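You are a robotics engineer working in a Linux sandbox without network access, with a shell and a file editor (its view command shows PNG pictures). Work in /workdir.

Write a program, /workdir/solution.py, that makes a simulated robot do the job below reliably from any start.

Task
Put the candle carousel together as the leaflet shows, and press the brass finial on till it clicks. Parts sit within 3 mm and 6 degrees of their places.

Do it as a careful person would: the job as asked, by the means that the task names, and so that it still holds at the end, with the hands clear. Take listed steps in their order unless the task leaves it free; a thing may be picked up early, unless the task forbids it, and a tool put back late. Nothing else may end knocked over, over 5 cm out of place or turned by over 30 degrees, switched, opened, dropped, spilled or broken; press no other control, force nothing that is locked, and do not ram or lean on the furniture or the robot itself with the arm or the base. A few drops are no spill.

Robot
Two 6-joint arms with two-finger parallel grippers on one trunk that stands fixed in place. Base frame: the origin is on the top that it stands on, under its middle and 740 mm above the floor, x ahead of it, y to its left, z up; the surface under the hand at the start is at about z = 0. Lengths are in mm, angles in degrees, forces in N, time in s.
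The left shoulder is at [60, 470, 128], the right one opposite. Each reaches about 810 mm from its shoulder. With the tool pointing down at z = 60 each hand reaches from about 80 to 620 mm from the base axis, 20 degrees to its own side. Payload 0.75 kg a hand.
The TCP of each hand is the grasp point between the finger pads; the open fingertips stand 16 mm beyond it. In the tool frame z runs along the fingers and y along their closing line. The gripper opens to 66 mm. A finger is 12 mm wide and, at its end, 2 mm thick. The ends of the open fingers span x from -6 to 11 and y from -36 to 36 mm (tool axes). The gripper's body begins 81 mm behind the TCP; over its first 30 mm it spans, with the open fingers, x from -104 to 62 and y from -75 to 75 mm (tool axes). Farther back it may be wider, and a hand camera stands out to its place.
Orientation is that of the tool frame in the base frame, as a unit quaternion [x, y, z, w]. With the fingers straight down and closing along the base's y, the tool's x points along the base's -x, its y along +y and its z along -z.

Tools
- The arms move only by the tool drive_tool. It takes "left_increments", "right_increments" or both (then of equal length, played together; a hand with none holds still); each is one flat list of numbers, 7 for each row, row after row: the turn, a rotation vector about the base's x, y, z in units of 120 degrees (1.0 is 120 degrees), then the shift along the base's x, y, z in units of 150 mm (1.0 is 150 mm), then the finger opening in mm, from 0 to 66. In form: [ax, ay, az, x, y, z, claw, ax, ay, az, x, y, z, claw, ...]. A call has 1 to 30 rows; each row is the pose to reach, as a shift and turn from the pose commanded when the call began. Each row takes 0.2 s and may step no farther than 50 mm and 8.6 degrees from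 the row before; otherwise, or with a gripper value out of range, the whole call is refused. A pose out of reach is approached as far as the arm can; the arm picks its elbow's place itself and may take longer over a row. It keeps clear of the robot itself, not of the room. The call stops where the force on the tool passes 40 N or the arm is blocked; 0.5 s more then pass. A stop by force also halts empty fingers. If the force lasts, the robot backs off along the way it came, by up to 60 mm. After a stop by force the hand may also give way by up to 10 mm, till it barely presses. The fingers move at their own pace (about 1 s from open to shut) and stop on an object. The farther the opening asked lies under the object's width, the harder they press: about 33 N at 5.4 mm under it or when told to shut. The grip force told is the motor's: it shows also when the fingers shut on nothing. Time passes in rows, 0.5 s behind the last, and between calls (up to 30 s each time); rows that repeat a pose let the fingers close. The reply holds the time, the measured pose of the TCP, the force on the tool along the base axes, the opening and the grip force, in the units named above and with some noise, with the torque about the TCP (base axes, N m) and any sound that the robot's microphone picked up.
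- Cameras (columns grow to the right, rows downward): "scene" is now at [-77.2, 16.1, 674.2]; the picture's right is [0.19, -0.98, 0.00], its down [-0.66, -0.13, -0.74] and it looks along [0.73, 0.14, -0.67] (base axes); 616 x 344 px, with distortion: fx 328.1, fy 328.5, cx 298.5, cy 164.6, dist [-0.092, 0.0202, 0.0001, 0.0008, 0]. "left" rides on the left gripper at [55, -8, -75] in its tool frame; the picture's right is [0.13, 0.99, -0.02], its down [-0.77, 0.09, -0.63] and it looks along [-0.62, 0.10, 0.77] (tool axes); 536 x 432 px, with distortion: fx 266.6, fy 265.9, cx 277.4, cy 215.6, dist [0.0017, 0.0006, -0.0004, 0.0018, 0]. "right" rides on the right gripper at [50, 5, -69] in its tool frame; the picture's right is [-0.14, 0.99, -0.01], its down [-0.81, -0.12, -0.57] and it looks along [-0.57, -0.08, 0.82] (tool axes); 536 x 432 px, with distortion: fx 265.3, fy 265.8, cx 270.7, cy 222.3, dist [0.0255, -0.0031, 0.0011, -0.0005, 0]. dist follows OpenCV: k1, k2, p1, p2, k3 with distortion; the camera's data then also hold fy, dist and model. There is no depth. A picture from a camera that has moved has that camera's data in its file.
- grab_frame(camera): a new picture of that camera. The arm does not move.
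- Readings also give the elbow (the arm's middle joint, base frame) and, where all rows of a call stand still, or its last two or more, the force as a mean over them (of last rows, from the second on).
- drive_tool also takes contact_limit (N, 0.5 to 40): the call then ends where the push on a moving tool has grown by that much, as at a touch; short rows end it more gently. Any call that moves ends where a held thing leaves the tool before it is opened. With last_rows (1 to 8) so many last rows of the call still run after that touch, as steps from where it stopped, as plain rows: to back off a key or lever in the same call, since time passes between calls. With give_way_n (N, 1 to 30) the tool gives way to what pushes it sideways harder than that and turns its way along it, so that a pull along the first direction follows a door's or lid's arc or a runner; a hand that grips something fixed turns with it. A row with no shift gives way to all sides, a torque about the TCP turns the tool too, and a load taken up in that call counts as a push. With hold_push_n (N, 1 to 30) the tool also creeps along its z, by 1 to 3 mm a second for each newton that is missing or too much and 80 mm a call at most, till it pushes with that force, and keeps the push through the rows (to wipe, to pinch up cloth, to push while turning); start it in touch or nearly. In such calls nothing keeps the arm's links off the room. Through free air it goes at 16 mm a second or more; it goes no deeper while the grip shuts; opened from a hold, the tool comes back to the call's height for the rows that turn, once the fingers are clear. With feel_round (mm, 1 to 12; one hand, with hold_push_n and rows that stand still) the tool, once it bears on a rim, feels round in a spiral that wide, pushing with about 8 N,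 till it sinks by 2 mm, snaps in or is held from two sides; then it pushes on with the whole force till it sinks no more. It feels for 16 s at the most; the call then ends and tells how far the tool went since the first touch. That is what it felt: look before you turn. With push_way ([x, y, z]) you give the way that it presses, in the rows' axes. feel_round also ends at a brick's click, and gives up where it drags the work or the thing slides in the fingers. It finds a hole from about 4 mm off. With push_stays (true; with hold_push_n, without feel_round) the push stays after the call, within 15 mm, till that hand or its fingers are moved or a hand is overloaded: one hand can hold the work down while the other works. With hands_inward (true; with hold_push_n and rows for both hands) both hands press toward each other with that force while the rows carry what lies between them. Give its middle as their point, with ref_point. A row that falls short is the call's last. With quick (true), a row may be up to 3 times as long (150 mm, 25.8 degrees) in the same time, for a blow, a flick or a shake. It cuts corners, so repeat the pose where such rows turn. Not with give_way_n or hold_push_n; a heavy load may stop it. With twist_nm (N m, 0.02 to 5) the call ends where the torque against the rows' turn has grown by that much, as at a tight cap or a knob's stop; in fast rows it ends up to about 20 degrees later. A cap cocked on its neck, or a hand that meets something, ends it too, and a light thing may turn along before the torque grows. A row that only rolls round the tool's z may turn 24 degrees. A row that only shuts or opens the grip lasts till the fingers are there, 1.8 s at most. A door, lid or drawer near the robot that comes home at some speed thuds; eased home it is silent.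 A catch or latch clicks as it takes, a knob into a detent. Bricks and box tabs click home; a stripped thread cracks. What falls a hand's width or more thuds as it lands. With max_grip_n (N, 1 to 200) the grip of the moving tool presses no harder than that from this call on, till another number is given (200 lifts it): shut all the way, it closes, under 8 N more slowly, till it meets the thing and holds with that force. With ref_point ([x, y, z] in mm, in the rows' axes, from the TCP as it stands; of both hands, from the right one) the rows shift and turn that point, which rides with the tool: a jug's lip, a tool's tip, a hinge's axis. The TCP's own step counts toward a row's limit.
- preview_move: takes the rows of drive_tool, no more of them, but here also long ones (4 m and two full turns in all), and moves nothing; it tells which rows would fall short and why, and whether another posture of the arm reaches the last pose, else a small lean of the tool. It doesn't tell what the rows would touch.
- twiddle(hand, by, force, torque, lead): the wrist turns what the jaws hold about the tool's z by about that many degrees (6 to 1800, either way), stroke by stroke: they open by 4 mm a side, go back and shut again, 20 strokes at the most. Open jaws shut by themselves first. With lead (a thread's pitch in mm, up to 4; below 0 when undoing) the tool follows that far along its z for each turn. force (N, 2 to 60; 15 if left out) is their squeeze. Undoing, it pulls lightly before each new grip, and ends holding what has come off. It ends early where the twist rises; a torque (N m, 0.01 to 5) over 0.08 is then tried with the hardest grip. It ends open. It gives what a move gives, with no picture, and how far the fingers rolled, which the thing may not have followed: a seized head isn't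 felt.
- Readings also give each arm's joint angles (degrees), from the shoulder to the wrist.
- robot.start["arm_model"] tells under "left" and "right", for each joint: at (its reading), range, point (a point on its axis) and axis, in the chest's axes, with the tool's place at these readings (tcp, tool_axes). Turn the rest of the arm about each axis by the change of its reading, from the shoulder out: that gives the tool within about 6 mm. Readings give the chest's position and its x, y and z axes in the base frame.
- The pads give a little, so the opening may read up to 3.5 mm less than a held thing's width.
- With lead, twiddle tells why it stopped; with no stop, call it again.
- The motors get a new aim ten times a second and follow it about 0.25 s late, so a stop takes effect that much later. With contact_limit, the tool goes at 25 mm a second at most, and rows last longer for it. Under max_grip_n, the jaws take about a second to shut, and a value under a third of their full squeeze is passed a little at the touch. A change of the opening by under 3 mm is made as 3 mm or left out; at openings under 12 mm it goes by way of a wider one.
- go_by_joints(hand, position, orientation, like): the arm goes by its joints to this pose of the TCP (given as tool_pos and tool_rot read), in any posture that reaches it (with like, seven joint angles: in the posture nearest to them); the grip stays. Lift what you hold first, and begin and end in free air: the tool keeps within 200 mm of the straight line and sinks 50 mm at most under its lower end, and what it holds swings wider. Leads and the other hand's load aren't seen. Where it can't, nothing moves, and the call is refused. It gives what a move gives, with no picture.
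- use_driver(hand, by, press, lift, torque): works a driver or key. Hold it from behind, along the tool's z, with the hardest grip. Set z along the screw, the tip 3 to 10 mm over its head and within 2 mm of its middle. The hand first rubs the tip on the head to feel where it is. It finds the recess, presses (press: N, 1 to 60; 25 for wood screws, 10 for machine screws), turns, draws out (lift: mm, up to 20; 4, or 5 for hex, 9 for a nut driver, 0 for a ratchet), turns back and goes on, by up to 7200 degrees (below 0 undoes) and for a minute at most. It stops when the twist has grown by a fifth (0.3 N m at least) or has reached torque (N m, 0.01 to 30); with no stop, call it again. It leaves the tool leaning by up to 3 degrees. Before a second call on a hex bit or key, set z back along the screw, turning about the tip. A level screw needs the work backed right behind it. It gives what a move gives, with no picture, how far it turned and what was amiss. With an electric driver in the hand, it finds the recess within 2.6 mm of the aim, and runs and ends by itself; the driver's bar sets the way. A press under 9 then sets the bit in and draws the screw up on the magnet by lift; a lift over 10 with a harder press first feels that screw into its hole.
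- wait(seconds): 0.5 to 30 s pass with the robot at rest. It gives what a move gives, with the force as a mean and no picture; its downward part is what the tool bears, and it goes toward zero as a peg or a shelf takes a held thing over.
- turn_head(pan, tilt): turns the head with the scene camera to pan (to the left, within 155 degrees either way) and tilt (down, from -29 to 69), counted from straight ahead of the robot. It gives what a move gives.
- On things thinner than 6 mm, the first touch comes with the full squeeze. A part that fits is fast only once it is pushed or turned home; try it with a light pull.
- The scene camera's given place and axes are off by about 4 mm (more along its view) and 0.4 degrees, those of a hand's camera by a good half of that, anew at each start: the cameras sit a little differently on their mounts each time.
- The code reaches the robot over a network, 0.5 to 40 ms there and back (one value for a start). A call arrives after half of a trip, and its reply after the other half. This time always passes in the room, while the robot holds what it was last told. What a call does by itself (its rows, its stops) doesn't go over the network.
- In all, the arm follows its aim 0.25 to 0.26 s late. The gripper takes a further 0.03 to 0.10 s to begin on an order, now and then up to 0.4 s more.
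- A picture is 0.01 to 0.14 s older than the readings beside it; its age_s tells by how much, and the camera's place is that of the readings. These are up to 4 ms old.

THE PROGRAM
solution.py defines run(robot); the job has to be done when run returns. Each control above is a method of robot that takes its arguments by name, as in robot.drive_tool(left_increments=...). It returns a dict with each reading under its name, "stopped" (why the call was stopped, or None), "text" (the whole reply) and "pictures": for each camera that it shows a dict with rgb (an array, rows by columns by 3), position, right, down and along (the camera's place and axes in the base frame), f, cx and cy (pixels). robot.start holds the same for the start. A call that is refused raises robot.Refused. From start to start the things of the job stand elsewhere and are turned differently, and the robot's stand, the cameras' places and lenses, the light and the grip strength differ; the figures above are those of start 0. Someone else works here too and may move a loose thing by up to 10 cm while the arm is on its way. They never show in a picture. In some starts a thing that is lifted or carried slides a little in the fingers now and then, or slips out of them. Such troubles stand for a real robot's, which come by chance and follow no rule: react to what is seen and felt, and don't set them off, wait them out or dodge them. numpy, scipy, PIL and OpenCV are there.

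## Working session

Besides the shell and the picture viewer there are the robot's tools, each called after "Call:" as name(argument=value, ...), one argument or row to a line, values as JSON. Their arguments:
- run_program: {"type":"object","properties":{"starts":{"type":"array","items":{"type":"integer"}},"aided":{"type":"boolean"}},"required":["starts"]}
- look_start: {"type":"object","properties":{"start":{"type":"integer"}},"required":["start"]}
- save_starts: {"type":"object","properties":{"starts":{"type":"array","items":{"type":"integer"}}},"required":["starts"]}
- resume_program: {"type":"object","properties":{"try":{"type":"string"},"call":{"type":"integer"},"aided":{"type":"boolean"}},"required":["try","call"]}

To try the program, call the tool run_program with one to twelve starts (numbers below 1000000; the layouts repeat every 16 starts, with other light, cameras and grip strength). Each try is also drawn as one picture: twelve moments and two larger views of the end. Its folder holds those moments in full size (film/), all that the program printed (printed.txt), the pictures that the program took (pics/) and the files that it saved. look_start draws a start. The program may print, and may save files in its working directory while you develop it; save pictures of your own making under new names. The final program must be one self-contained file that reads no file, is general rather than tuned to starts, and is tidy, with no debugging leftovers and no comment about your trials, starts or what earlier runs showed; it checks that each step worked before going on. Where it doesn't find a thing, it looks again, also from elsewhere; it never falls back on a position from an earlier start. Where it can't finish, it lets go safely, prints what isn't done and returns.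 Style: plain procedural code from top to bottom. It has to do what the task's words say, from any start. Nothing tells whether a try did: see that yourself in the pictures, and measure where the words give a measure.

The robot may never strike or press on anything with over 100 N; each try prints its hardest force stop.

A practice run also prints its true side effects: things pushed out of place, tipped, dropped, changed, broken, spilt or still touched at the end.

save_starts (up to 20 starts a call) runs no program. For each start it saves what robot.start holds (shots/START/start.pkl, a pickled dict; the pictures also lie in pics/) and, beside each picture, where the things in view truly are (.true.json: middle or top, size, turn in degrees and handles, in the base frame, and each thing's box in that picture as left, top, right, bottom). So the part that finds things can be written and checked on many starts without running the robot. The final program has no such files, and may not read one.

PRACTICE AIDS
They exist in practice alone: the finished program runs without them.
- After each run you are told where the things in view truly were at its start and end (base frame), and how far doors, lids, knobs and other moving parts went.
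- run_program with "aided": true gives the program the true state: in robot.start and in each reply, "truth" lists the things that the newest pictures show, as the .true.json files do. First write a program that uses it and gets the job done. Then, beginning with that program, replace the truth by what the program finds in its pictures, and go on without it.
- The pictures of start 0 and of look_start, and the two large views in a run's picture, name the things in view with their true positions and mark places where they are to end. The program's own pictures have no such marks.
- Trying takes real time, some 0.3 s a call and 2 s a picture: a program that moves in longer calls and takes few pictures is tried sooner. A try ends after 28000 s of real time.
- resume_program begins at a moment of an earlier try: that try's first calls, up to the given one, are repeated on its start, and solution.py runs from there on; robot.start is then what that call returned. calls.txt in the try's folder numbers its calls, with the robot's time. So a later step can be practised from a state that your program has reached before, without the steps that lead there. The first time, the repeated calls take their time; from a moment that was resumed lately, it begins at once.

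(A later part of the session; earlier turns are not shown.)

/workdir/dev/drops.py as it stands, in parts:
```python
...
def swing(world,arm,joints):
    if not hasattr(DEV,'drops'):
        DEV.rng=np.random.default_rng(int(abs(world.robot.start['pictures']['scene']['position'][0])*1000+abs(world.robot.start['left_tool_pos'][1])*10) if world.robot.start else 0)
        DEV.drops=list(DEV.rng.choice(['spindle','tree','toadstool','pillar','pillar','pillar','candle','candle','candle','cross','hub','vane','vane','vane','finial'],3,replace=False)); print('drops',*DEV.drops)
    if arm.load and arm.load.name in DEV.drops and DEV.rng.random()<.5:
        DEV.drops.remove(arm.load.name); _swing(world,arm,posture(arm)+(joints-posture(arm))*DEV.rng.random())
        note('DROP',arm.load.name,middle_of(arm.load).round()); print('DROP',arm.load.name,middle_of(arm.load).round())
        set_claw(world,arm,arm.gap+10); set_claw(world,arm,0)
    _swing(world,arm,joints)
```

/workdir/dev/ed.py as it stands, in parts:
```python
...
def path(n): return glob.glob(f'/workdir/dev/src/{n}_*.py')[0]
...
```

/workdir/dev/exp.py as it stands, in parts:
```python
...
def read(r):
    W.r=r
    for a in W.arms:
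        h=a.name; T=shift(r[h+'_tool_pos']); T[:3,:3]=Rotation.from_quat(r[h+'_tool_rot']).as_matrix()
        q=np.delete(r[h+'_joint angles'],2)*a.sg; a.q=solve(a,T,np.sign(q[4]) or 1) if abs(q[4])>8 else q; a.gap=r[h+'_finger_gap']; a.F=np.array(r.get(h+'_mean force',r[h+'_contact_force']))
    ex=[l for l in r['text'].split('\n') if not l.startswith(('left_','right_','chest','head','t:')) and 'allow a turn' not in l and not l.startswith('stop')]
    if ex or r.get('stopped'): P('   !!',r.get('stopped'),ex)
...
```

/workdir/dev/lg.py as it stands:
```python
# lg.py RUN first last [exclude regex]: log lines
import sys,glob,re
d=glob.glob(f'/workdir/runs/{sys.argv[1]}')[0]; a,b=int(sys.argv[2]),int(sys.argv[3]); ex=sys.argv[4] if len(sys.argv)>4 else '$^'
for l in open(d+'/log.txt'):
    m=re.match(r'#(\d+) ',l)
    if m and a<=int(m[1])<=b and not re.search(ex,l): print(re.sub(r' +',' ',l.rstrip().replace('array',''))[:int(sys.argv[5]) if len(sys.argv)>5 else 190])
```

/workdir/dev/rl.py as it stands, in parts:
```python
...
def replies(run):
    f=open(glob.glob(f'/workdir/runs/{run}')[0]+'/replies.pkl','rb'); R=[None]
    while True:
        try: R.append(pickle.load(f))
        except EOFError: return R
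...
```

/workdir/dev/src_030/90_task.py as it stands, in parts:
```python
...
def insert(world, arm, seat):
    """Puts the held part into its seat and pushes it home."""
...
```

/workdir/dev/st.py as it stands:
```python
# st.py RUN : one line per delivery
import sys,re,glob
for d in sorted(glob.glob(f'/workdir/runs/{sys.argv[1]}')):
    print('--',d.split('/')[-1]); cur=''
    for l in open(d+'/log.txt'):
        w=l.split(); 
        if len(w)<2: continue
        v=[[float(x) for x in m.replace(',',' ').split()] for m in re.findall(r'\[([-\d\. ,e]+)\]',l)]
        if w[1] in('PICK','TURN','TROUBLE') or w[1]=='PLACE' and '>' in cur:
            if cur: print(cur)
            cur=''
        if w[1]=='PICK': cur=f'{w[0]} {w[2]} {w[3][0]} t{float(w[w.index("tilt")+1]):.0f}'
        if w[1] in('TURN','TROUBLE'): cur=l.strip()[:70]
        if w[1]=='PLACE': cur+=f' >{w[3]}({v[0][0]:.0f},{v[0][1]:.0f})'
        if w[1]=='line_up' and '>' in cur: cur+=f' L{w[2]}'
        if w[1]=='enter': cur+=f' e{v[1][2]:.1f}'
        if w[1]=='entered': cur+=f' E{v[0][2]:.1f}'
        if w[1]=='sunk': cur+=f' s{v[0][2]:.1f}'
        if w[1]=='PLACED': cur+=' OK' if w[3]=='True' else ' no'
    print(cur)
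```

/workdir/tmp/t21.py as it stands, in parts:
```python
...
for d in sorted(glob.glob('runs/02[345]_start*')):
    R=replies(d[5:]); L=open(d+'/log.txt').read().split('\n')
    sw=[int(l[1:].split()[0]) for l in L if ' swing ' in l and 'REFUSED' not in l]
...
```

```bash
cd /workdir && cat dev/src/80_looking*
```

```text
# ---------------------------------------------------------------- looking

def take_view(world, arm):
    """A new picture from a hand's camera, or from the head's if no arm is given."""
    camera = arm.name if arm else "scene"
    view = new_view(world, world.robot.grab_frame(camera=camera)["pictures"][camera], arm)
    if arm and arm.gap > 65 and not arm.fingers.known:
        arm.fingers.known = track(world, arm.fingers, [view], 0.5)
    return view


def track(world, thing, views, least=0.33):
    """Refines a thing's pose from the views, if it shows in them about where it is thought to be.

    Only its peg tells which way up a vane is, and only its tip a lying candle, so both ways are tried."""
    match = fit(world, thing, views)
    if not thing.seat and (thing.name == "vane" or thing.name == "candle" and place_of(thing)[2, 2] < 0.7):
        turn_over(world, thing)
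        twin = fit(world, thing, views)
        note("twin", thing.name, twin.quality - match.quality)  # DEV
        if twin.quality > match.quality + 0.015:
            match = twin
        else:
            turn_over(world, thing)
    found = match.quality * match.count / (match.count + 8) > least
    before = place_of(thing)  # DEV
    if found:
        adopt(world, match)
    note("track", thing.name, found, match.quality, match.count, untwist(inverse(before) @ place_of(thing)) / errors(1, 1))  # DEV
    return found


def viewpoint(world, room, arm, points, wants, distance, liking, screen=None):
    """The posture from which an arm's camera sees most of what is wanted, and how well it sees each point.

    liking rates places for the camera; the screen is more balls that will be in the way."""
    random, count = world.random, 5000
    targets = points[random.choice(len(points), count, p=wants / wants.sum())]
    tools = pointing(heading(targets - SHOULDERS[arm.name]) + random.uniform(-70, 70, count),
                     random.uniform(-10, 75, count), random.normal(0, 60, count))
    sights = unit(random.uniform((-0.4, -0.4, 1), (0.4, 0.3, 1), (count, 3))) * random.uniform(1, 1.6, (count, 1)) * distance
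    tools[:, :3, 3] = targets - (tools @ arm.camera.pose @ shift(sights))[:, :3, 3]
    joints = joints_for(arm, tools, 1)
    joints = np.vstack([posture(arm), joints[(leeway(joints) > 6) & (tools[:, 2, 3] > room.floor + ROOMY + 10)]])
    cameras = tool_at(arm, joints) @ arm.camera.pose
    local = apply(inverse(cameras), points)
    pixels = project(arm.lens, local)
    seen = read_at(clear_of(arm.lens, carried(inverse(arm.camera.pose), bulk_of(arm, visible_hand))), pixels)
    seen *= in_picture(arm.lens, pixels) * np.minimum(1, distance / norm(local, axis=2)) ** 3
    likes = liking(cameras[:, :3, 3]) * (1 - abs(joints - joints[0]).max(1) / 900) * np.where(np.arange(len(joints)), 1, 1.15)
    batches = np.array_split(np.argsort(-likes * (seen @ wants)), len(joints) // 200 + 1)
    best = Record(merit=0)
    for i in islice((i for batch in batches for i in batch[clearance(room, arm, joints[batch], bulk_of(arm)) >= ROOMY - 1]), 40):
        eye = cameras[i, :3, 3]
        if likes[i] * seen[i] @ wants > best.merit:
            seen[i] *= ~behind_things(world, eye, points + 3 * unit(eye - points), [a.load for a in world.arms])
            if screen is not None:
                seen[i] *= ~behind_balls(screen - [*eye, 0], points - eye)
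            best = max(best, Record(merit=likes[i] * seen[i] @ wants, joints=joints[i], seen=seen[i]), key=lambda view: view.merit)
    return best


def look_over(world, spots, wants, count, distance):
    """Pictures from the head and from so many places of the hands, which show the spots as much as each is wanted.

    The hands stay above the height of any part whose place isn't known."""
    for arm in world.arms:
        park(world, arm)
    views, eyes = [take_view(world, None)], [0 * Z]
    floor = max([0] + [part.shape.corners[:, 2].max() for part in world.parts if not part.known])

    def liking(places):
        return np.tanh(norm(places[:, None] - eyes, axis=2).min(1) / 110) * np.exp(-((places[:, 2] - 250) / 150) ** 2)

    for _ in range(count):
        room, options = surroundings(world, floor=floor), []
        for arm in world.arms:
            room.company = [posture(partner(world, arm))]
            options.append(viewpoint(world, room, arm, spots, wants, max(distance, floor + 120), liking))
        best = int(options[1].merit > options[0].merit)
        if options[best].merit > 0:
            travel(world, world.arms[best], options[best].joints, floor)
            views.append(take_view(world, world.arms[best]))
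            eyes.append(place_of(views[-1])[:3, 3])
            wants = wants * (1 - 0.75 * options[best].seen)
            for body in world.bodies[:3]:
                if body.known:
                    track(world, body, views[-1:], 0.38)
    return views


def calibrate(world):
    """Finds the furniture from the head, then learns each arm's errors from how its camera sees the base."""
    base = world.bodies[0]
    for arm in world.arms:
        park(world, arm)
    take_readings(world, world.robot.turn_head(pan=world.random.uniform(-3, 3), tilt=50))
    scene = take_view(world, None)
    if not all([find(world, name, [scene], 0.6) for name in ("base", "leaflet")]):
        raise Trouble("the base or the leaflet was not found")
    find_table_edges(world, scene)
    for arm in world.arms:
        rim, eyes = apply(place_of(base), spokes(24) * 100 + Z * 30), [0 * Z]
        for _ in range(3):
            view = viewpoint(world, surroundings(world, floor=180), arm, rim, np.ones(len(rim)), 270, lambda places: np.tanh(
                norm(places[:, None] - eyes, axis=2).min(1) / 120))
            if not view.merit:
                raise Trouble("the base is out of sight")
            travel(world, arm, view.joints, 180)
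            if not track(world, base, [take_view(world, arm)], 0.42):
                raise Trouble("the base is not where it was seen")
            eyes.append(place_of(arm.camera)[:3, 3])
        park(world, arm)
    if not track(world, base, [take_view(world, None)], 0.33):
        raise Trouble("the base has moved")


def still_there(world, body, views):
    """False only if the views show the thing's place well, and not the thing."""
    match = fit(world, body, best_views(world, body, views))
    note("still", body.name, match.quality, match.count)  # DEV
    if match.quality > 0.33:
        adopt(world, match)
    return match.count < 60 or match.quality > (0.36 if body.name == "base" else 0.16 if body.seat else 0.27)


def find_base_again(world, views):
    """The base has been moved, with all that is on it."""
    base, riders = world.bodies[0], fitted(world)
    before = base.pose
    for body in (base, *riders):
        body.known = False
    found = find(world, "base", views, 0.8)
    quarters = round(heading((inverse(base.pose) @ before)[:3, 0]) / 90)
    put(world, base, world.table, base.pose @ turn(Z, 90 * quarters) if found else before, (3, 3, 0), (0, 0, 2))
    for body in (base, *riders):
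        body.known = True
    if not (found and track(world, base, best_views(world, base, views))):
        raise Trouble("the base was not found")


def skew_in(seat, part):
    """How far a part is turned from the nearest way in which it fits its seat."""
    return wrap(heading((inverse(seat_pose(seat)) @ place_of(part))[:3, 0]), {"vane": 360, "cross": 90}.get(part.name, 1e-6))


def height_over(seat, part):
    return (inverse(seat_pose(seat)) @ place_of(part))[2, 3]


def centre_in(world, seat, part, height=0.0, doubt=0.3):
    """Takes a part to be on its seat's axis, but for the play that it has there; a vane hangs in its play."""
    yaw = heading((inverse(seat_pose(seat)) @ place_of(part))[:3, 0]) - skew_in(seat, part)
    lean = 2 if part.name in ("hub", "vane") else 1
    put(world, part, seat.carrier, seat.pose @ shift(Z * height) @ turn(Z, yaw) @ turn(Y, 3 * (part.name == "vane")),
        (0.3, 0.3, doubt), (lean, lean, 3))


def settle(world, part, views, within):
    """Counts a part as fitted if it is so near to the bottom of one of its seats; the finial must have clicked."""
    for seat in free_seats(world, part.name, HOMES):
        off = inverse(seat_pose(seat)) @ place_of(part)
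        if norm(off[:3, 3]) < 15: note("settle", part.name, off[:3, 3], angle(off[:3, 2], Z), skew_in(seat, part))  # DEV
        if ((seat.carrier.name == "base" or seat.carrier.seat) and norm(off[:3, 3]) < 6
                and angle(off[:3, 2], Z) < 9 and abs(skew_in(seat, part)) < 14):
            centre_in(world, seat, part, off[2, 3], 2)
            track(world, part, views, 0.25)
            note("settled", height_over(seat, part))  # DEV
            if height_over(seat, part) < within and (part.name != "finial" or world.clicked):
                part.seat = seat


def examine(world, part, views):
    """Finds which way round a loose part is, and whether it is in its place after all."""
    if part.name in ("pillar", "cross", "hub") and place_of(part)[2, 2] < 0:
        turn_over(world, part)
    if part.name in ("spindle", "hub"):
        find_spin(world, part, views)
    settle(world, part, views, 2.2)


def find_the_rest(world, views):
    """Searches the views for all that is missing, the clearest finds first."""
    for name in ("pillar tray", "vane tray"):
        find(world, name, views, 0.6)
    for least in (0.9, 0.85, 0.8):
        for name in ("spindle", "cross", "hub", "toadstool", "tree", "candle", "pillar", "vane", "finial"):
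            find(world, name, views, least)
            for part in loose(world, name):
                examine(world, part, best_views(world, part, views))


def likely_places(world):
    """Where missing parts were last seen, or else the free seats in their racks."""
    return [place for part in world.parts if not part.known
            for place in part.haunts[-3:] or [seat_pose(seat)[:3, 3] for seat in free_seats(world, part.name, RACKS)]]


def survey(world, count, hints=()):
    """Looks the table over, above all round the hints; checks what is known, and searches for the rest, at last from near by."""
    spots = np.array(list(product(range(180, 800, 35), range(-600, 601, 35), [20.0])))
    spots[::3, 2] = 90
    ahead, aside, _ = apply(inverse(place_of(named(world, "leaflet")[0])), spots).T
    spots = spots[(room_on_table(world, spots) > 0) & ((ahead > 0) | (abs(aside) > 211))]
    wants = np.where(spots[:, 0] > 330, 1, 0.3) + sum(8 * np.exp(-(norm(spots - hint, axis=1) / 130) ** 2) for hint in hints)
    tops = [middle_of(part) + Z * (np.ptp(part.shape.corners[:, 2]) / 2 + 3) for part in fitted(world)]
    unsettle(world)
    views = look_over(world, np.vstack([spots, *tops]), np.r_[wants, [15] * len(tops)], count, 280)
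    dump(world, "survey", views)  # DEV
    if not still_there(world, world.bodies[0], views):
        find_base_again(world, views)
    track_rotors(world, views, 180)
    for body in world.bodies[1:]:
        locked = body.seat and body.name in LOCKED_BY and fitted(world, LOCKED_BY[body.name])
        if body.known and body.name != "leaflet" and body.parent.name != "hand" and not locked:
            if not still_there(world, body, views):
                forget(world, body)
            elif body.name in ("pillar", "candle"):
                body.seat = None  # they stay as high as they are left, so their height is measured anew below
    find_the_rest(world, views)
    snapshot(world, "survey", views)  # DEV
    for name, place in [(name, place) for name, _ in STEPS for place in world.hunches[name]][:6]:
        if not all(part.known for part in named(world, name)):
            note("hunch", name, place)  # DEV
            find_the_rest(world, look_over(world, place + spokes(8) * 25 + Z * 10, np.ones(8), 3, 0))
            note("closer", [norm(place_of(view)[:3, 3] - place).round() for view in world.views[-3:]])  # DEV


def unsettle(world):
    """Allows that the base has been pushed a little, and that the parts on it have moved within their play."""
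    loosen(world, world.bodies[0], (1.5, 1.5, 0), (0, 0, 1))
    for part in fitted(world):
        centre_in(world, part.seat, part)


def find_spin(world, rotor, views, most=180):
    """Turns the base, the spindle or the hub to where the views show its holes and the parts that stand in them."""
    spins = wrap(np.arange(0, 2 * most, 2), 2 * most)
    riders = [part for part in fitted(world) if part.parent is rotor and part.seat.pose[:2, 3].any()]
    leftovers = [unexplained(world, view, [rotor, *riders]) for view in views]
    poses = place_of(rotor) @ turn(Z, spins)
    scores = sum((resemblance(part.shape, poses @ part.pose, leftovers, 3) for part in riders),
                 0.4 * np.maximum(0, hollowness(rotor.shape, poses, leftovers)) - abs(spins) / 1e4)
    note("spin", rotor.name, spins[scores.argmax()], scores.max(), scores[0])  # DEV
    if scores.max() > 1.3 * scores[0] + 0.05 + 0.01 * len(riders):
        spin = turn(Z, spins[scores.argmax()])
        rotor.pose = rotor.pose @ spin
        for hub in named(world, "hub"):
            if hub.parent is rotor:
                hub.pose = inverse(spin) @ hub.pose
        loosen(world, rotor, 0.3, (0, 0, 3))
        track(world, rotor, views)


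def track_rotors(world, views, most):
    """Follows turns of up to so many degrees of the base, and of the spindle and the hub with what rides on them."""
    find_spin(world, world.bodies[0], best_views(world, world.bodies[0], views), most)
    for rotor in fitted(world, "spindle", "hub"):
        track(world, rotor, best_views(world, rotor, views))
        dragged = rotor.name == "spindle" and fitted(world, "hub")
        find_spin(world, rotor, best_views(world, rotor, views), 180 if dragged else most)
        for part in fitted(world, "vane") if rotor.name == "hub" else fitted(world, "toadstool", "tree"):
            track(world, part, best_views(world, part, views))


def track_carousel(world, views):
    """Finds the base and what turns on it anew, after they may have been touched."""
    unsettle(world)
    if not still_there(world, world.bodies[0], views):
        raise Trouble("the base is not where it was")
    track_rotors(world, views, 30)


def track_load(world, arm, views):
    """Finds how the held part lies between the pads; it may have come square to them, swung about them, or slid."""
    part, held = arm.load, arm.load.pose
    sides = held[:3, FLAT_SIDES[part.name]].T if part.name in FLAT_SIDES else [unit(Y - held[:3, 2] * held[1, 2])]
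    squarings = [unit(np.cross(side, Y) * side[1]) * np.arccos(min(1, abs(side[1])))
                 for side in sides if abs(side[1]) > 0.4] or [0 * Z]

    def assume(pose, mm):
        put(world, part, arm.hand, pose)
        loosen(world, part, (mm, 1, mm), (1.5 + mm, 2 * mm, 1.5 + mm), place_of(arm.hand) @ shift(PAD))

    def trial(squaring, swing=0, slide=0 * Z, mm=5):
        pose = shift(PAD + slide) @ turn(Y, swing) @ twist([0, 0, 0, *squaring]) @ shift(-PAD) @ held
        skin = apply(pose, part.shape.skin) - PAD
        aside = norm(skin[:, ::2], axis=1)
        pinched = skin[aside < aside.min() + 4, 1]
        assume(shift(-Y * (pinched.min() + pinched.max()) / 2) @ pose, mm)
        match = fit(world, part, views)
        return Record(merit=match.quality * match.count / (match.count + 8) - 0.01 * mm - (abs(swing) + 2 * norm(slide)) / 1000,
                      pose=part.pose @ twist(match.gain[part.slot] @ match.errors) if match.count else held)

    trials = [trial(squaring * share, mm=mm) for squaring in squarings
              for share in np.linspace(0, 1, int(norm(squaring) / DEG / 8) + 1) for mm in (1.5, 5)]
    if max(each.merit for each in trials) < 0.8 * CLARITY[part.name]:
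        for squaring in squarings:
            trials += [trial(squaring, swing) for swing in range(-90, 91, 12)]
            trials += [trial(squaring, 0, mm * way) for mm in (8, 16, 26) for way in (X, -X, Z, -Z, -held[:3, 2])]
    assume(max(trials, key=lambda each: each.merit).pose, 1.5)
    if track(world, part, views, 0.36):
        return True
    assume(held, 2)
    return False


def watch(world, arm, postures, points, distance):
    """Brings the other hand's camera to where it sees the points from the side, clear of the arm's postures."""
    open_hand(world, partner(world, arm))
    room, tool = surroundings(world), tool_at(arm, postures[-1])
    room.company = [posture(arm), *postures]
    middle = points.mean(0)
    own = unit(middle - apply(tool, arm.camera.pose[:3, 3]))

    def liking(places):
        sights = unit(middle - places)
        return (0.2 + norm(np.cross(sights, own), axis=1)) * np.exp(-((sights[:, 2] + 0.55) / 0.6) ** 2)

    screen = carried(tool, visible_hand(arm.gap))
    for farther in (1, 1.35, 1.8):
        view = viewpoint(world, room, partner(world, arm), points, np.ones(len(points)), distance * farther, liking, screen)
        if view.merit > 0.04 * len(points):
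            break
    if not view.merit:
        raise Trouble("the other hand finds no place to watch from")
    travel(world, partner(world, arm), view.joints)
```

```bash
cd /workdir && cat dev/rl.py && python3 - <<'E'
import sys,glob; sys.path.insert(0,'dev')
from rl import *
R=replies('030_start149')
for i,(n,kw,r) in enumerate(R):
    if isinstance(r,dict) and 'heard' in r.get('text',''): print(i+1,n,[l for l in r['text'].split('\n') if 'heard' in l], r.keys())
for i in range(1040,1064):
    n,kw,r=R[i]
    print(i+1,n,r.get('t'),r.get('left_tool_pos'),r.get('left_contact_force'),r.get('left_finger_gap'),r.get('left_gripper_force'), repr(r['text'][:200]) if n=='grab_frame' and i<1046 else '')
E
sed -n 85,120p dev/src/40_estimate.py
```

```text
import pickle,glob
def replies(run):
    f=open(glob.glob(f'/workdir/runs/{run}')[0]+'/replies.pkl','rb'); R=[None]
    while True:
        try: R.append(pickle.load(f))
        except EOFError: return R
def picfiles(run):
    """call number -> picture file"""
    d=glob.glob(f'/workdir/runs/{run}')[0]; R=replies(run)
    P=sorted((p for p in glob.glob(d+'/pics/*.png') if '/000_' not in p),key=lambda p:int(p.split('/')[-1].split('_')[0]))
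    return dict(zip([i for i,e in enumerate(R) if e and e[0]=='grab_frame'],P))


def camera_reading(picture):
    axes = np.array([picture["right"], picture["down"], picture["along"]]).T
    return twist([*picture["position"], *Rotation.from_matrix(axes).as_rotvec()])


def take_readings(world, reply):
    """Listens, and follows the arms. A hand's small error of its own fades and comes anew as the arm travels."""
    world.reply = reply  # DEV
    world.clicked |= bool(re.search("heard.*(snap|click)", reply["text"]))
    for arm in world.arms:
        joints = np.delete(reply[arm.name + "_joint angles"], 2) * arm.signs
        finer = solve(arm, tool_reading(reply, arm.name), 1 if joints[4] > 0 else -1)
        if abs(finer - joints).max() < 1:
            joints = finer
        kept, slot = np.exp(-norm(joints - arm.reading) / 60), arm.hand.slot
        arm.reading, arm.gap, arm.lift = joints, reply[arm.name + "_finger_gap"], reply[arm.name + "_contact_force"][2]
        arm.pose = frames(arm, posture(arm))[-1]
        arm.hand.pose = twist(untwist(arm.hand.pose) * kept)
        world.spread[slot] *= kept
        world.spread[:, slot] *= kept
        world.spread[slot, slot] += np.diag(errors(0.3, 0.1) ** 2) * (1 - kept ** 2)


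def new_world(robot, seed):
    world = Record(robot=robot, shapes={name: make() for name, make in SHAPES.items()}, size=1.0, things=[], arms=[],
                   spread=np.zeros((1 + 6 * SLOTS,) * 2), views=[], table_edges=[], hunches={}, clicked=False,
                   random=np.random.default_rng(seed))
    world.spread[0, 0] = 0.045 ** 2
    world.table = new_thing(world, "table", mm=(0, 0, 8), degrees=(0.05, 0.05, 0))
    world.head = new_thing(world, "head", None, shift(HEAD), 4, 0.4)
    reply = robot.wait(seconds=0.5)
    for name, signs in (("left", (-1, 1, 1, -1, 1, -1)), ("right", (1,) * 6)):
        foot = new_thing(world, "foot", mm=(5, 3, 2.5), degrees=(0.3, 0.3, 0))
        arm = new_thing(world, name, foot, mm=np.array([0.8, 0.35, 0.35]) * DEG, degrees=2.3)Traceback (most recent call last):
  File "<stdin>", line 4, in <module>
TypeError: cannot unpack non-iterable NoneType object
```

```bash
cd /workdir && python3 - <<'E'
import sys,glob; sys.path.insert(0,'dev')
from rl import *
R=replies('030_start149')
for i,e in enumerate(R):
    if e and isinstance(e[2],dict) and 'heard' in e[2].get('text',''): print(i,e[0],[l for l in e[2]['text'].split('\n') if 'heard' in l])
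for i in range(1040,1064):
    n,kw,r=R[i]
    print(i,n,r.get('t'),r.get('left_tool_pos'),r.get('left_contact_force'),r.get('left_finger_gap'),r.get('left_gripper_force'), repr(r['text'][:200]) if n=='grab_frame' and i<1044 else '')
print(R[1043][2].keys())
for i in range(1074,1079):
    n,kw,r=R[i]
    print(i,n,r.get('t'),r.get('right_tool_pos'),r.get('right_contact_force'),r.get('right_finger_gap'),r.get('right_gripper_force'))
import collections
for d in sorted(glob.glob('runs/0[23]*_start*')):
    try: R=replies(d[5:])
    except Exception as ex: continue
    print(d[5:],[(i,e[0][:5],l[7:]) for i,e in enumerate(R) if e and isinstance(e[2],dict) for l in e[2].get('text','').split('\n') if 'heard' in l and 'thud' not in l])
E
```

```text
1151 go_by_joints ['heard: pop']
1040 drive_tool 1420.3 [411.2, -98.6, 214.9] [2.5, -2.4, -2.5] 20.2 23.1 
1041 drive_tool 1421.6 [412.3, -99.9, 203.8] [-3.0, 5.3, 0.2] 20.2 22.5 
1042 grab_frame None None None None None 'taken'
1043 grab_frame None None None None None 'taken'
1044 drive_tool 1424.2 [413.2, -101.3, 201.1] [4.2, -8.5, 7.5] 20.2 23.2 
1045 grab_frame None None None None None 
1046 grab_frame None None None None None 
1047 drive_tool 1426.8 [412.9, -101.5, 200.8] [4.3, -5.8, 16.6] 20.2 23.1 
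1048 grab_frame None None None None None 
1049 grab_frame None None None None None 
1050 drive_tool 1429.4 [412.2, -100.4, 200.6] [0.7, -0.6, 18.0] 20.2 23.0 
1051 grab_frame None None None None None 
1052 grab_frame None None None None None 
1053 drive_tool 1432.1 [411.8, -99.7, 199.7] [-1.7, 2.2, 20.0] 20.2 22.8 
1054 grab_frame None None None None None 
1055 grab_frame None None None None None 
1056 drive_tool 1434.8 [411.5, -98.8, 199.5] [-1.4, 3.0, 22.0] 20.2 23.2 
1057 grab_frame None None None None None 
1058 grab_frame None None None None None 
1059 drive_tool 1437.6 [411.2, -96.9, 191.0] [2.2, -4.1, 24.5] 18.9 23.4 
1060 drive_tool 1439.1 [411.9, -96.4, 191.2] [-0.6, 0.8, 4.4] 18.9 22.4 
1061 drive_tool 1441.1 [412.0, -97.2, 193.9] [-0.5, -0.8, 0.6] 33.0 0.1 
1062 drive_tool 1443.5 [413.3, -97.2, 242.2] [-6.7, 10.3, -4.8] 33.0 0.0 
1063 grab_frame None None None None None 
dict_keys(['stopped', 'text', 'taken', 'pictures'])
1074 drive_tool 1460.2 [419.8, -102.8, 192.5] [2.4, 2.8, -0.5] 47.9 0.1
1075 drive_tool 1461.5 [420.0, -103.0, 192.4] [3.3, 2.5, -0.6] 20.4 22.9
1076 drive_tool 1463.7 [420.7, -102.1, 212.3] [-8.4, -6.9, -8.0] 20.4 23.1
1077 drive_tool 1465.5 [421.6, -106.9, 237.4] [-8.7, -6.9, -8.6] 20.4 22.8
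1078 grab_frame None None None None None
020_start10 []
020_start7 []
021_start100 []
021_start102 []
021_start103 []
021_start104 []
021_start106 []
021_start107 []
021_start108 []
021_start109 []
021_start110 []
021_start96 []
021_start98 []
021_start99 []
022_start112 []
022_start113 []
022_start114 [(1139, 'drive', 'snap')]
022_start115 []
022_start116 []
022_start117 []
022_start118 []
022_start119 [(1105, 'drive', 'snap')]
023_start120 [(1538, 'drive', 'snap')]
023_start121 [(1007, 'drive', 'snap')]
023_start122 [(1273, 'drive', 'snap')]
023_start123 [(1190, 'drive', 'snap')]
023_start124 [(1088, 'drive', 'snap')]
023_start125 [(1303, 'drive', 'snap')]
023_start126 [(1235, 'drive', 'snap')]
023_start127 [(1206, 'drive', 'snap')]
024_start128 [(1263, 'drive', 'snap')]
024_start129 [(1170, 'drive', 'snap')]
024_start130 [(1128, 'drive', 'snap')]
024_start131 [(1167, 'drive', 'snap')]
024_start132 [(1198, 'drive', 'snap')]
024_start133 [(1059, 'drive', 'snap')]
024_start134 [(1362, 'drive', 'snap')]
024_start135 [(1147, 'drive', 'snap')]
025_start136 []
025_start137 []
025_start138 [(1634, 'drive', 'snap')]
025_start139 []
025_start140 []
025_start141 [(1200, 'drive', 'snap')]
025_start142 []
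025_start143 [(1268, 'drive', 'snap')]
026_start144 []
026_start145 [(1126, 'drive', 'snap')]
026_start146 [(1185, 'drive', 'snap')]
026_start147 [(1062, 'drive', 'snap')]
026_start152 [(1147, 'drive', 'snap')]
026_start153 [(1101, 'drive', 'snap')]
026_start154 [(1188, 'drive', 'snap')]
026_start156 []
027_start134 []
027_start135 []
027_start144 []
027_start147 []
027_start153 []
027_start156 []
028_start134 []
028_start135 []
028_start156 []
029_start128 [(1404, 'drive', 'snap')]
029_start129 [(1418, 'drive', 'snap')]
029_start130 [(1266, 'drive', 'snap')]
029_start131 [(1238, 'drive', 'snap')]
029_start132 []
029_start133 [(1205, 'drive', 'snap')]
029_start134 [(1264, 'drive', 'snap')]
029_start135 []
030_start148 [(1215, 'drive', 'snap')]
030_start149 [(1151, 'go_by', 'pop')]
030_start150 [(1077, 'drive', 'snap')]
030_start151 [(1151, 'drive', 'snap')]
030_start155 [(1185, 'drive', 'snap')]
030_start157 [(1261, 'drive', 'snap')]
030_start160 []
030_start172 [(1271, 'drive', 'snap')]
```

```bash
cd /workdir
python3 - <<'E'
import sys,glob,re; sys.path.insert(0,'dev')
from rl import *
for d in sorted(glob.glob('runs/0[23]*_start*')):
    if d[5:8] not in ('023','024','026','029','030'): continue
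    L=open(d+'/log.txt').read().split('\n')
    k=[i for i,l in enumerate(L) if 'PLACE finial spindle' in l]
    if not k: continue
    R=replies(d[5:]); k=k[0]
    pk=[l for l in L[:k] if 'PICK finial' in l][-1]; arm=pk.split()[3]; tilt=re.search(r'tilt (\S+)',pk)[1]
    out=[]
    for l in L[k:]:
        if 'sunk' in l:
            c=int(l.split()[0][1:]); v=[float(x) for x in re.findall(r'-?\d+\.\d*',l)]
            out.append(f"h{v[2]:.1f}/z{R[c-2][2][arm+'_tool_pos'][2]%10:.1f}/F{v[5]:.0f}")
        if 'heard' in l: out.append('SNAP')
        if 'settled' in l: out.append('set '+l.split()[-1])
        if 'PLACED' in l: break
    print(d[5:],arm[0],tilt[:2],'g%.0f'%R[c-2][2][arm+'_gripper_force'],' '.join(out))
E
```

```text
023_start120 l 48 g33 h1.2/z4.6/F5 h1.0/z4.3/F11 h0.9/z4.4/F15 h0.7/z3.9/F20 SNAP h-0.2/z0.9/F26 set 0.10
023_start121 l 48 g33 h1.4/z0.9/F5 h1.1/z0.6/F11 SNAP h0.1/z9.5/F14 set 0.24
023_start122 l 48 g28 h1.1/z1.0/F6 h0.8/z0.7/F14 SNAP h-0.2/z9.6/F16 set 0.07
023_start123 l 60 g33 h1.3/z4.7/F3 h1.0/z4.4/F11 SNAP h-0.1/z3.0/F14 set 0.11
023_start124 l 66 g27 h1.4/z7.3/F5 h1.0/z6.8/F11 h0.8/z6.3/F14 SNAP h-0.1/z5.3/F20 set 0.16
023_start125 l 30 g28 h1.6/z7.7/F3 SNAP h0.0/z6.1/F17 set 0.20
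023_start126 l 48 g31 h1.3/z8.0/F7 h1.1/z7.8/F10 h0.9/z7.5/F18 h1.0/z7.7/F17 SNAP h-0.0/z6.6/F23 set 0.33
023_start127 l 54 g27 h1.1/z5.1/F5 h1.0/z4.9/F12 SNAP h0.0/z3.8/F17 set 0.11
024_start128 l 54 g30 h1.4/z2.0/F4 h1.1/z1.6/F9 h1.0/z1.7/F15 SNAP h0.0/z0.2/F23 set 0.07
024_start129 l 48 g33 h1.3/z7.3/F7 h1.0/z7.0/F12 SNAP h0.1/z6.1/F15 set 0.31
024_start130 l 48 g33 h1.1/z0.7/F6 SNAP h-0.1/z9.4/F13 set 0.16
024_start131 l 54 g27 h1.0/z7.4/F4 h0.8/z7.2/F11 h0.5/z6.3/F15 SNAP h-0.1/z4.7/F22 set 0.05
024_start132 l 48 g33 h1.3/z5.9/F9 h1.2/z5.8/F11 h1.0/z5.7/F18 SNAP h0.1/z5.0/F22 set 0.31
024_start133 l 48 g26 h1.2/z0.3/F4 h1.0/z0.2/F10 h0.8/z9.9/F12 SNAP h0.1/z9.4/F17 set 0.21
024_start134 l 48 g33 h1.4/z9.5/F3 h1.1/z9.3/F11 h0.9/z9.2/F14 SNAP h0.1/z8.4/F22 set 0.17
024_start135 l 66 g33 h1.4/z4.0/F7 h1.2/z3.9/F11 SNAP h0.2/z2.8/F15 set 0.38
026_start145 l 48 g34 h1.5/z7.2/F5 h1.2/z6.9/F9 h0.8/z6.4/F16 SNAP h0.1/z5.4/F19 set 0.09
026_start146 l 48 g29 h1.1/z2.1/F6 h0.9/z1.8/F11 SNAP h0.0/z1.1/F17 set 0.15
026_start147 l 60 g32 h1.2/z8.8/F2 h0.9/z8.5/F9 h0.6/z7.4/F15 SNAP h-0.1/z6.4/F22 set 0.22
026_start152 l 48 g33 h1.6/z6.3/F4 h1.2/z6.0/F13 h1.2/z6.1/F15 SNAP h0.2/z4.9/F19 set 0.48
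026_start153 l 48 g25 h1.5/z1.1/F4 h1.2/z0.7/F10 h1.0/z0.3/F15 SNAP h0.1/z9.3/F18 set 0.38
026_start154 l 54 g33 h1.5/z9.4/F4 h1.0/z8.9/F9 h0.9/z8.7/F15 h0.8/z8.6/F21 SNAP h-0.1/z5.8/F25 set 0.22
029_start128 l 54 g30 h1.1/z7.1/F6 h0.8/z6.8/F13 h0.8/z6.7/F16 SNAP h-0.1/z4.8/F18 set 0.11
029_start129 l 48 g33 h1.2/z6.3/F3 h0.8/z6.0/F11 h0.7/z5.9/F15 SNAP h-0.3/z4.9/F20 set -0.14
029_start130 l 48 g33 h1.2/z1.4/F4 h0.9/z1.3/F14 h0.9/z1.3/F16 SNAP h-0.1/z0.3/F17 set 0.19
029_start131 l 42 g27 h1.2/z5.9/F6 h1.1/z5.6/F12 h0.9/z5.4/F18 SNAP h0.0/z4.7/F24 set -0.06
029_start133 l 48 g26 h1.1/z1.6/F9 SNAP h0.1/z0.6/F10 set 0.23
029_start134 l 48 g33 SNAP set 0.14 set 0.45 set 0.37 set -0.09 set 0.28 set 0.09 set 0.20 set 0.24 h1.5/z7.5/F9 h1.5/z7.4/F12 SNAP h0.4/z6.4/F16 set 0.47
030_start148 l 48 g30 h2.0/z5.4/F2 SNAP h0.2/z3.7/F6 set 0.14
030_start149 l 48 g23 h1.0/z1.1/F8 h0.8/z0.8/F17 h0.6/z0.6/F18 h-0.1/z9.7/F20 h-0.2/z9.5/F22 set 0.16
030_start150 l 48 g33 h1.4/z9.5/F7 h1.1/z9.2/F12 h1.1/z9.2/F17 h0.9/z9.1/F23 SNAP h-0.0/z8.1/F28 set 0.13
030_start151 l 48 g29 h1.2/z8.7/F4 h0.6/z8.0/F13 SNAP h-0.1/z7.1/F18 set -0.03
030_start155 l 48 g33 h1.5/z4.3/F4 h1.2/z3.9/F12 SNAP h0.3/z2.9/F18 set 0.31
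030_start157 l 30 g33 h1.5/z8.7/F4 h1.3/z8.3/F6 SNAP h0.3/z7.4/F15 set 0.28
030_start172 l 60 g33 h1.5/z9.5/F4 h1.1/z8.9/F12 h0.9/z8.7/F16 SNAP h0.0/z7.6/F20 set 0.34
```

```bash
cd /workdir && python3 dev/st.py '030_start160' | tail -22; python3 dev/st.py '030_start172' | tail -22; grep -n "TROUBLE\|heard" runs/030_start160/log.txt runs/030_start172/log.txt | cut -c1-200
```

```text
#802 vane l t66 >table(408,443)
#824 TROUBLE the vane is not where it was put
#836 vane l t12 >hub(399,9) L4 e-4.5 E-4.1 s0.5 OK
#872 TURN hub 38.68 [0. 0.] 5.13 [('left', array([-60.,  20.,  79.,  1
#884 vane l t12 >hub(405,14) L13 e-3.2 E-3.5 s0.8 OK
#929 TURN hub 67.12 [0. 0.] 4.77 [('right', array([ 65.,  36.,  50., -
#943 vane l t12 >hub(405,14) L11 e-3.7 E-3.8 s-0.1 OK
#986 TURN hub 68.67 [ 0. -0.] 4.78 [('right', array([ 64.,  36.,  50.,
#1002 vane l t12 >hub(406,15) L13 e-3.3 E-3.5 s0.1 OK
#1048 TURN hub 73.22 [ 0. -0.] 4.81 [('right', array([ 64.,  37.,  49.
#1063 vane l t12 >hub(405,14) L1 e-3.5 E-4.0 s-0.2 OK
#1096 TURN hub 72.26 [0. 0.] 4.77 [('right', array([ 64.,  36.,  50., 
#1110 vane l t6 >hub(405,14) L13 e-5.4 E-6.1 s0.1
#1158 TROUBLE the vane is not where it was put
#1273 TROUBLE the vane was not found
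#1375 TROUBLE the vane was not found
#1477 TROUBLE the vane was not found
#1585 TROUBLE the vane was not found
#1697 TROUBLE the vane was not found
#1784 TROUBLE the vane was not found
#1890 TROUBLE the vane was not found
#2003 TROUBLE the vane was not found
#724 hub l t24 >spindle(433,4) L13 e-3.4 E-3.5 s0.8 OK
#770 vane l t12 >hub(426,20) L13 e-5.5 E-5.8 s0.2 OK
#816 TURN hub -56.39 [ 0. -0.] 5.35 [('right', array([ 42.,  43.,  48.
#829 vane l t12 >hub(424,18) L1 e-7.3 E-7.5 s0.4 OK
#867 TURN hub -66.63 [0. 0.] 5.71 [('left', array([-52.,  13.,  93.,  
#881 vane l t12 >hub(424,18) L11 e-4.6 E-4.7 s0.1 OK
#925 TURN hub -55.60 [ 0. -0.] 5.81 [('left', array([-49.,  15.,  86.,
#938 vane l t12 >hub(421,15) L2 e-2.4 e-5.3 E-5.9 s0.2 OK
#975 TURN hub -65.90 [ 0. -0.] 5.80 [('left', array([-53.,  16.,  85.,
#988 vane l t51 >table(536,131) no
#1005 vane l t12 >hub(420,14) L13 e-1.6 e-2.7 L7 e-3.4 E-3.7 s0.1 OK
#1081 TURN hub -84.87 [ 0. -0.] 5.01 [('right', array([ 43.,  22.,  76
#1096 vane l t69 >table(510,476)
#1118 TROUBLE the vane is not where it was put
#1132 vane l t10 >table(395,539)
#1149 TROUBLE the vane is not where it was put
#1161 vane l t168
#1164 vane l t18
#1167 vane l t163 >table(319,358)
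#1187 TROUBLE the vane is not where it was put
#1198 vane l t12 >hub(425,16) L3 e-6.7 E-7.0 s-0.2 OK
#1233 finial l t60 >spindle(433,4) L1 e-4.6 E-4.7 s1.5 s1.1 s0.9 s0.0 OK
runs/030_start160/log.txt:1059:#596 TROUBLE the candle was not found
runs/030_start160/log.txt:1506:#824 TROUBLE the vane is not where it was put
runs/030_start160/log.txt:2352:#1158 TROUBLE the vane is not where it was put
runs/030_start160/log.txt:2678:#1273 TROUBLE the vane was not found
runs/030_start160/log.txt:2984:#1375 TROUBLE the vane was not found
runs/030_start160/log.txt:3290:#1477 TROUBLE the vane was not found
runs/030_start160/log.txt:3609:#1585 TROUBLE the vane was not found
runs/030_start160/log.txt:3932:#1697 TROUBLE the vane was not found
runs/030_start160/log.txt:4209:#1784 TROUBLE the vane was not found
runs/030_start160/log.txt:4519:#1890 TROUBLE the vane was not found
runs/030_start160/log.txt:4843:#2003 TROUBLE the vane was not found
runs/030_start172/log.txt:2015:#1117   text ['heard: thud']
runs/030_start172/log.txt:2019:#1118 TROUBLE the vane is not where it was put
runs/030_start172/log.txt:2104:#1149 TROUBLE the vane is not where it was put
runs/030_start172/log.txt:2200:#1187 TROUBLE the vane is not where it was put
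runs/030_start172/log.txt:2517:#1271   text ['heard: snap']
```

```bash
cd /workdir && grep -n -A12 "def finial\|def vane\|def hub" dev/src/25_parts.py | cut -c1-170; python3 dev/lg.py 030_start160 1096 1160 'spin |track tree|track toad|still |track spindle' 200 | grep -v "track vane True 0.[6-9].* \[ *-\?0\.[0-9]* *-\?0\.[0-9]* *-\?0\.[0-9]* " | head -90
```

```text
44:def hub_shape():
45-    faces = (shift(Z * 15.7), turn(X, 180))
46-    return shape(lathe([(26.5, 0), (26.5, 15.7)], RED), hole(3.7, Z * 15.7), hole(3.7, 0 * Z, -Z),
47-                 *(square_hole(3.37, face @ turn(Z, a) @ shift(X * 17.7)) for face in faces for a in range(0, 360, 60)))
48-
49-
50:def vane_shape():
51-    side = [(52.5, 7.7), (73.9, 23.1), (82, 24.2), (94, 23), (99.7, 15.5)]
52-    return shape(box((-4.3, 53.9), (-5.72, 5.72), (0, 11.55), WOOD), box((-2.84, 2.84), (-2.84, 2.84), (-14.1, 0), WOOD),
53-                 prism([(x, -y) for x, y in side] + side[::-1], -1.16, 1.16, WOOD, shift(Z * 5.6) @ turn(X, 29.2)))
54-
55-
56:def finial_shape():
57-    return shape(lathe([(9.3, 0), (9.3, 8.3), (5.9, 15.2), (9.3, 19.4), (10.7, 25.6), (9.35, 31.2), (5.3, 35.2),
58-                        (1, 37.2)], BRASS), hole(4, 0 * Z, -Z))
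59-
60-
61-def tray_shape(xs, ys, *fittings):
62-    rims = [box(span, ys, (8.3, 12), WOOD) for span in ((xs[0], xs[0] + 4), (xs[1] - 4, xs[1]))]
63-    rims += [box(xs, span, (8.3, 12), WOOD) for span in ((ys[0], ys[0] + 4), (ys[1] - 4, ys[1]))]
64-    return shape(box(xs, ys, (0, 8), WOOD), *rims, *fittings, pitch=4)
65-
66-
67-def pillar_tray_shape():
68-    return tray_shape((-34, 269), (-39.3, 219.5), *(box((x - 12, x + 12), (-26, 206), (8.3, 21), WOOD) for x in (0, 65)),
--
72:def vane_tray_shape():
73-    return tray_shape((-129.5, 171.5), (-91.7, 165),
74-                      *(box((x + a, x + b), (-83.5, 83.5), (8.3, 25.8), WOOD)
75-                        for x in (0, 145) for a, b in ((-10, 10), (-51.7, -44.2))),
76-                      *(box((x - 12, x + 12), (123, 147), (8.3, 18), WOOD) for x in (-95, -30)))
77-
78-
79-def leaflet_shape():
80-    return shape(box((-189, 0), (-211, 211), (0, 2), WHITE), box((-3, 0), (-211, 211), (2, 300), WHITE, turn(Y, -30)),
81-                 *(prism([(-182, 2), (-4, 2), (-126, 211)], -1, 1, WHITE, shift(Y * y) @ turn(X, 90))
82-                   for y in (-125, 125)), pitch=10)
83-
84-
#1096 track hub True 0.69 91 [ 0.88 0.41 0.08 1.94 1.53 -0.98]
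#1096 twin vane -0.09
#1096 settle vane [0.36 0.09 0.36] 2.60 -0.48
#1096 twin vane -0.09
#1096 settled 0.34
#1096 PLACED vane True
#1096 === step 46 t 1553.60 real 2618 cpu 478 size 92.65 seated 18 unknown []
#1096 TURN hub 72.26 [0. 0.] 4.77 [('right', ([ 64., 36., 50., -20., 84., 66.]), ([ 49., 24., 71., 10., 65., -25.]))]
#1098 swing left [-38. -1. 89. -13. 50. 33.] err [ 0.08 0.16 -0.17 -0.13 0.1 -0.07]
#1100 swing right [ 64. 38. 38. -20. 93. 62.] err [ 0.01 0.01 0.02 -0.07 0.11 -0.36]
#1102 track hub True 0.70 105 [ 0.31 0.24 0.19 1.72 1.24 -0.84]
#1103 glide right [ 0. 1. -42.] err [ 0.96 -1.15 -0.38] F [4.5, 11.6, 2.9]
#1104 line_up 1 [-0.3 -0.66 0.58]
#1105 swept [(([ 0.16, 0.31, -0.53, -0.07, 0.47, 0.37]), [-5.5, -6.0, -1.8], 25.8)]
#1109 track hub True 0.53 94 [-0.61 -1.17 0.11 2.99 -0.16 -7.33]
#1109 track vane True 0.75 149 [ 0.33 -1.46 0.43 0.39 -0.41 -4.38]
#1109 led [ -0.01 -0.05 0.17 -0.05 -0.23 -10.53]
#1110 glide right [-31. -39. 49.] err [-0.03 0.59 0.01] F [5.0, 6.6, 1.3]
#1110 === step 47 t 1585.20 real 2674 cpu 487 size 92.64 seated 18 unknown []
#1110 PICK vane left [429. 453. 2.] 8.68 [-10. 7. 127. 20. 42. -11.] tilt 6.00 [38.93 -0.82 9.43] 22.56 5.26 32.00
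#1112 swing left [-11. 1. 125. 17. 50. -9.] err [ 0.06 -0.09 -0.33 -0.36 0.22 0.63]
#1113 twin vane -0.02
#1113 track vane True 0.76 174 [ 0.62 -1.54 -0.87 -1.39 0.32 0.19]
#1114 glide left [ 4. 9. -36.] err [0.9 0.68 1.99] F [1.3, -1.0, 2.7]
#1115 twin vane -0.02
#1115 track vane True 0.74 142 [-0.76 0.58 1.31 0.85 0.04 -0.17]
#1116 glide left [ 0. -0. -8.] err [0.99 0.62 0.74] F [1.4, -1.4, 3.1]
#1117 line_up 1 [-0.29 0.5 -0.65]
#1118 gap 9.90 10.56
#1119 glide left [ 0. 0. 22.] err [ 0.1 -0.61 -0.72] F [-0.6, 0.4, -3.8]
#1120 glide left [-0. -0. 28.] err [-0.92 -0.25 -2.03] F [-0.3, 0.3, -4.6]
#1120 === step 48 t 1598.90 real 2687 cpu 488 size 92.64 seated 18 unknown []
#1121 twin vane -0.11
#1121 PLACE vane hub [405. 14. 156.] 0.22 [-53. 37. 45. 2. 94. 6.] 11.24 32.00
#1123 swing right [37. 4. 99. 74. 52. 6.] err [ 0.05 0.06 -0.25 -0.32 0.16 0.4 ]
#1124 swing right [ 34. -2. 117. 89. 51. 64.] err [ 0.01 0.09 -0.05 0.37 -0.03 -0.49]
#1125 track hub True 0.65 52 [ 0.37 1.08 0.35 1.2 0.89 -0.62]
#1125 track vane False 0.00 0 [-0. 0. 0. -0. 0. 0.]
#1126 swing left [-38. 6. 91. 13. 97. -5.] err [ 0.08 -0.05 0.13 0.18 -0.11 0.22]
#1127 swing left [-53. 32. 44. 2. 100. 7.] err [ 0. 0.04 0.02 0.12 0.29 -0.3 ]
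#1129 track hub False 0.19 51 [-0. 0. 0. -0. -0. -0.]
#1129 track vane True 0.43 120 [ 1.63 3.79 0.04 -1.73 2.67 -0.49]
#1129 track vane True 0.61 39 [ 1.08 -1.57 0.42 5.12 -1.5 -9.39]
#1129 track vane True 0.68 171 [ 1.06 -2.64 0.46 1.38 -0.48 -3. ]
#1129 track vane True 0.59 177 [ 0.58 2.43 0.12 0.32 -0.38 4.21]
#1129 twin vane 0.01
#1129 track vane True 0.57 239 [-0.01 -0.07 -0.15 -0.17 -0.07 0.01]
#1130 glide left [ 15. -21. -21.] err [ 0.7 0.16 -1.15] F [-8.5, 11.5, -4.7]
#1131 glide left [-1. 0. -6.] err [ 0.46 0.14 -0.35] F [9.1, -12.4, 5.6]
#1133 track hub True 0.66 45 [ 0.44 0.91 0.25 0.78 0.67 -2.36]
#1133 track vane True 0.59 176 [ 0.21 0.17 0.25 0.55 -1.16 1.7 ]
#1133 twin vane -0.00
#1133 track vane True 0.59 281 [ 0.02 -0.02 -0.03 -0.1 -0.03 0.01]
#1147 line_up 13 [ 0.37 -0.42 -0.22]
#1148 enter [0. 0. 0.] [-0.15 0.03 -5.44] F [-4.8, 6.4, -1.8]
#1150 track hub True 0.43 43 [ 1.12 1.7 0.35 -2.94 7.09 -0.23]
#1150 track vane True 0.60 123 [-0.05 2.05 0.53 4.02 0.97 -0.02]
#1150 track vane True 0.65 168 [ 1.18 -1.59 0.84 0.3 -3.4 -2.37]
#1150 twin vane 0.00
#1150 entered [-0.14 -0.48 -6.08] 1.28
#1151 glide left [-0. 0. -8.] err [-0.26 -1.77 0.7 ] F [8.9, -10.4, 3.8]
#1153 track hub True 0.69 32 [ 0.07 0.3 0.2 -1.44 0.2 -0.03]
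#1153 twin vane -0.02
#1153 sunk [-1.89 0.91 0.07] F [8.9, -10.4, 3.8]
#1156 glide left [-8. 8. 48.] err [ 0. -0.89 -0.36] F [-8.0, 10.5, -6.7]
#1158 track hub True 0.62 67 [ 0.56 -0.61 0.12 2.03 2.3 0.08]
#1158 track vane True 0.56 112 [ 0.3 0.06 0.62 1.11 -0.18 -0.7 ]
#1158 twin vane -0.02
#1158 track vane False 0.16 321 [0. 0. 0. 0. 0. 0.]
#1158 TROUBLE the vane is not where it was put
#1158 === step 49 t 1644.80 real 2758 cpu 501 size 92.61 seated 18 unknown ['vane']
#1159 swing left [ 0. -29. 108. 0. 81. 0.] err [ 0.07 0.09 -0.38 -0.12 0.05 0.04]
```

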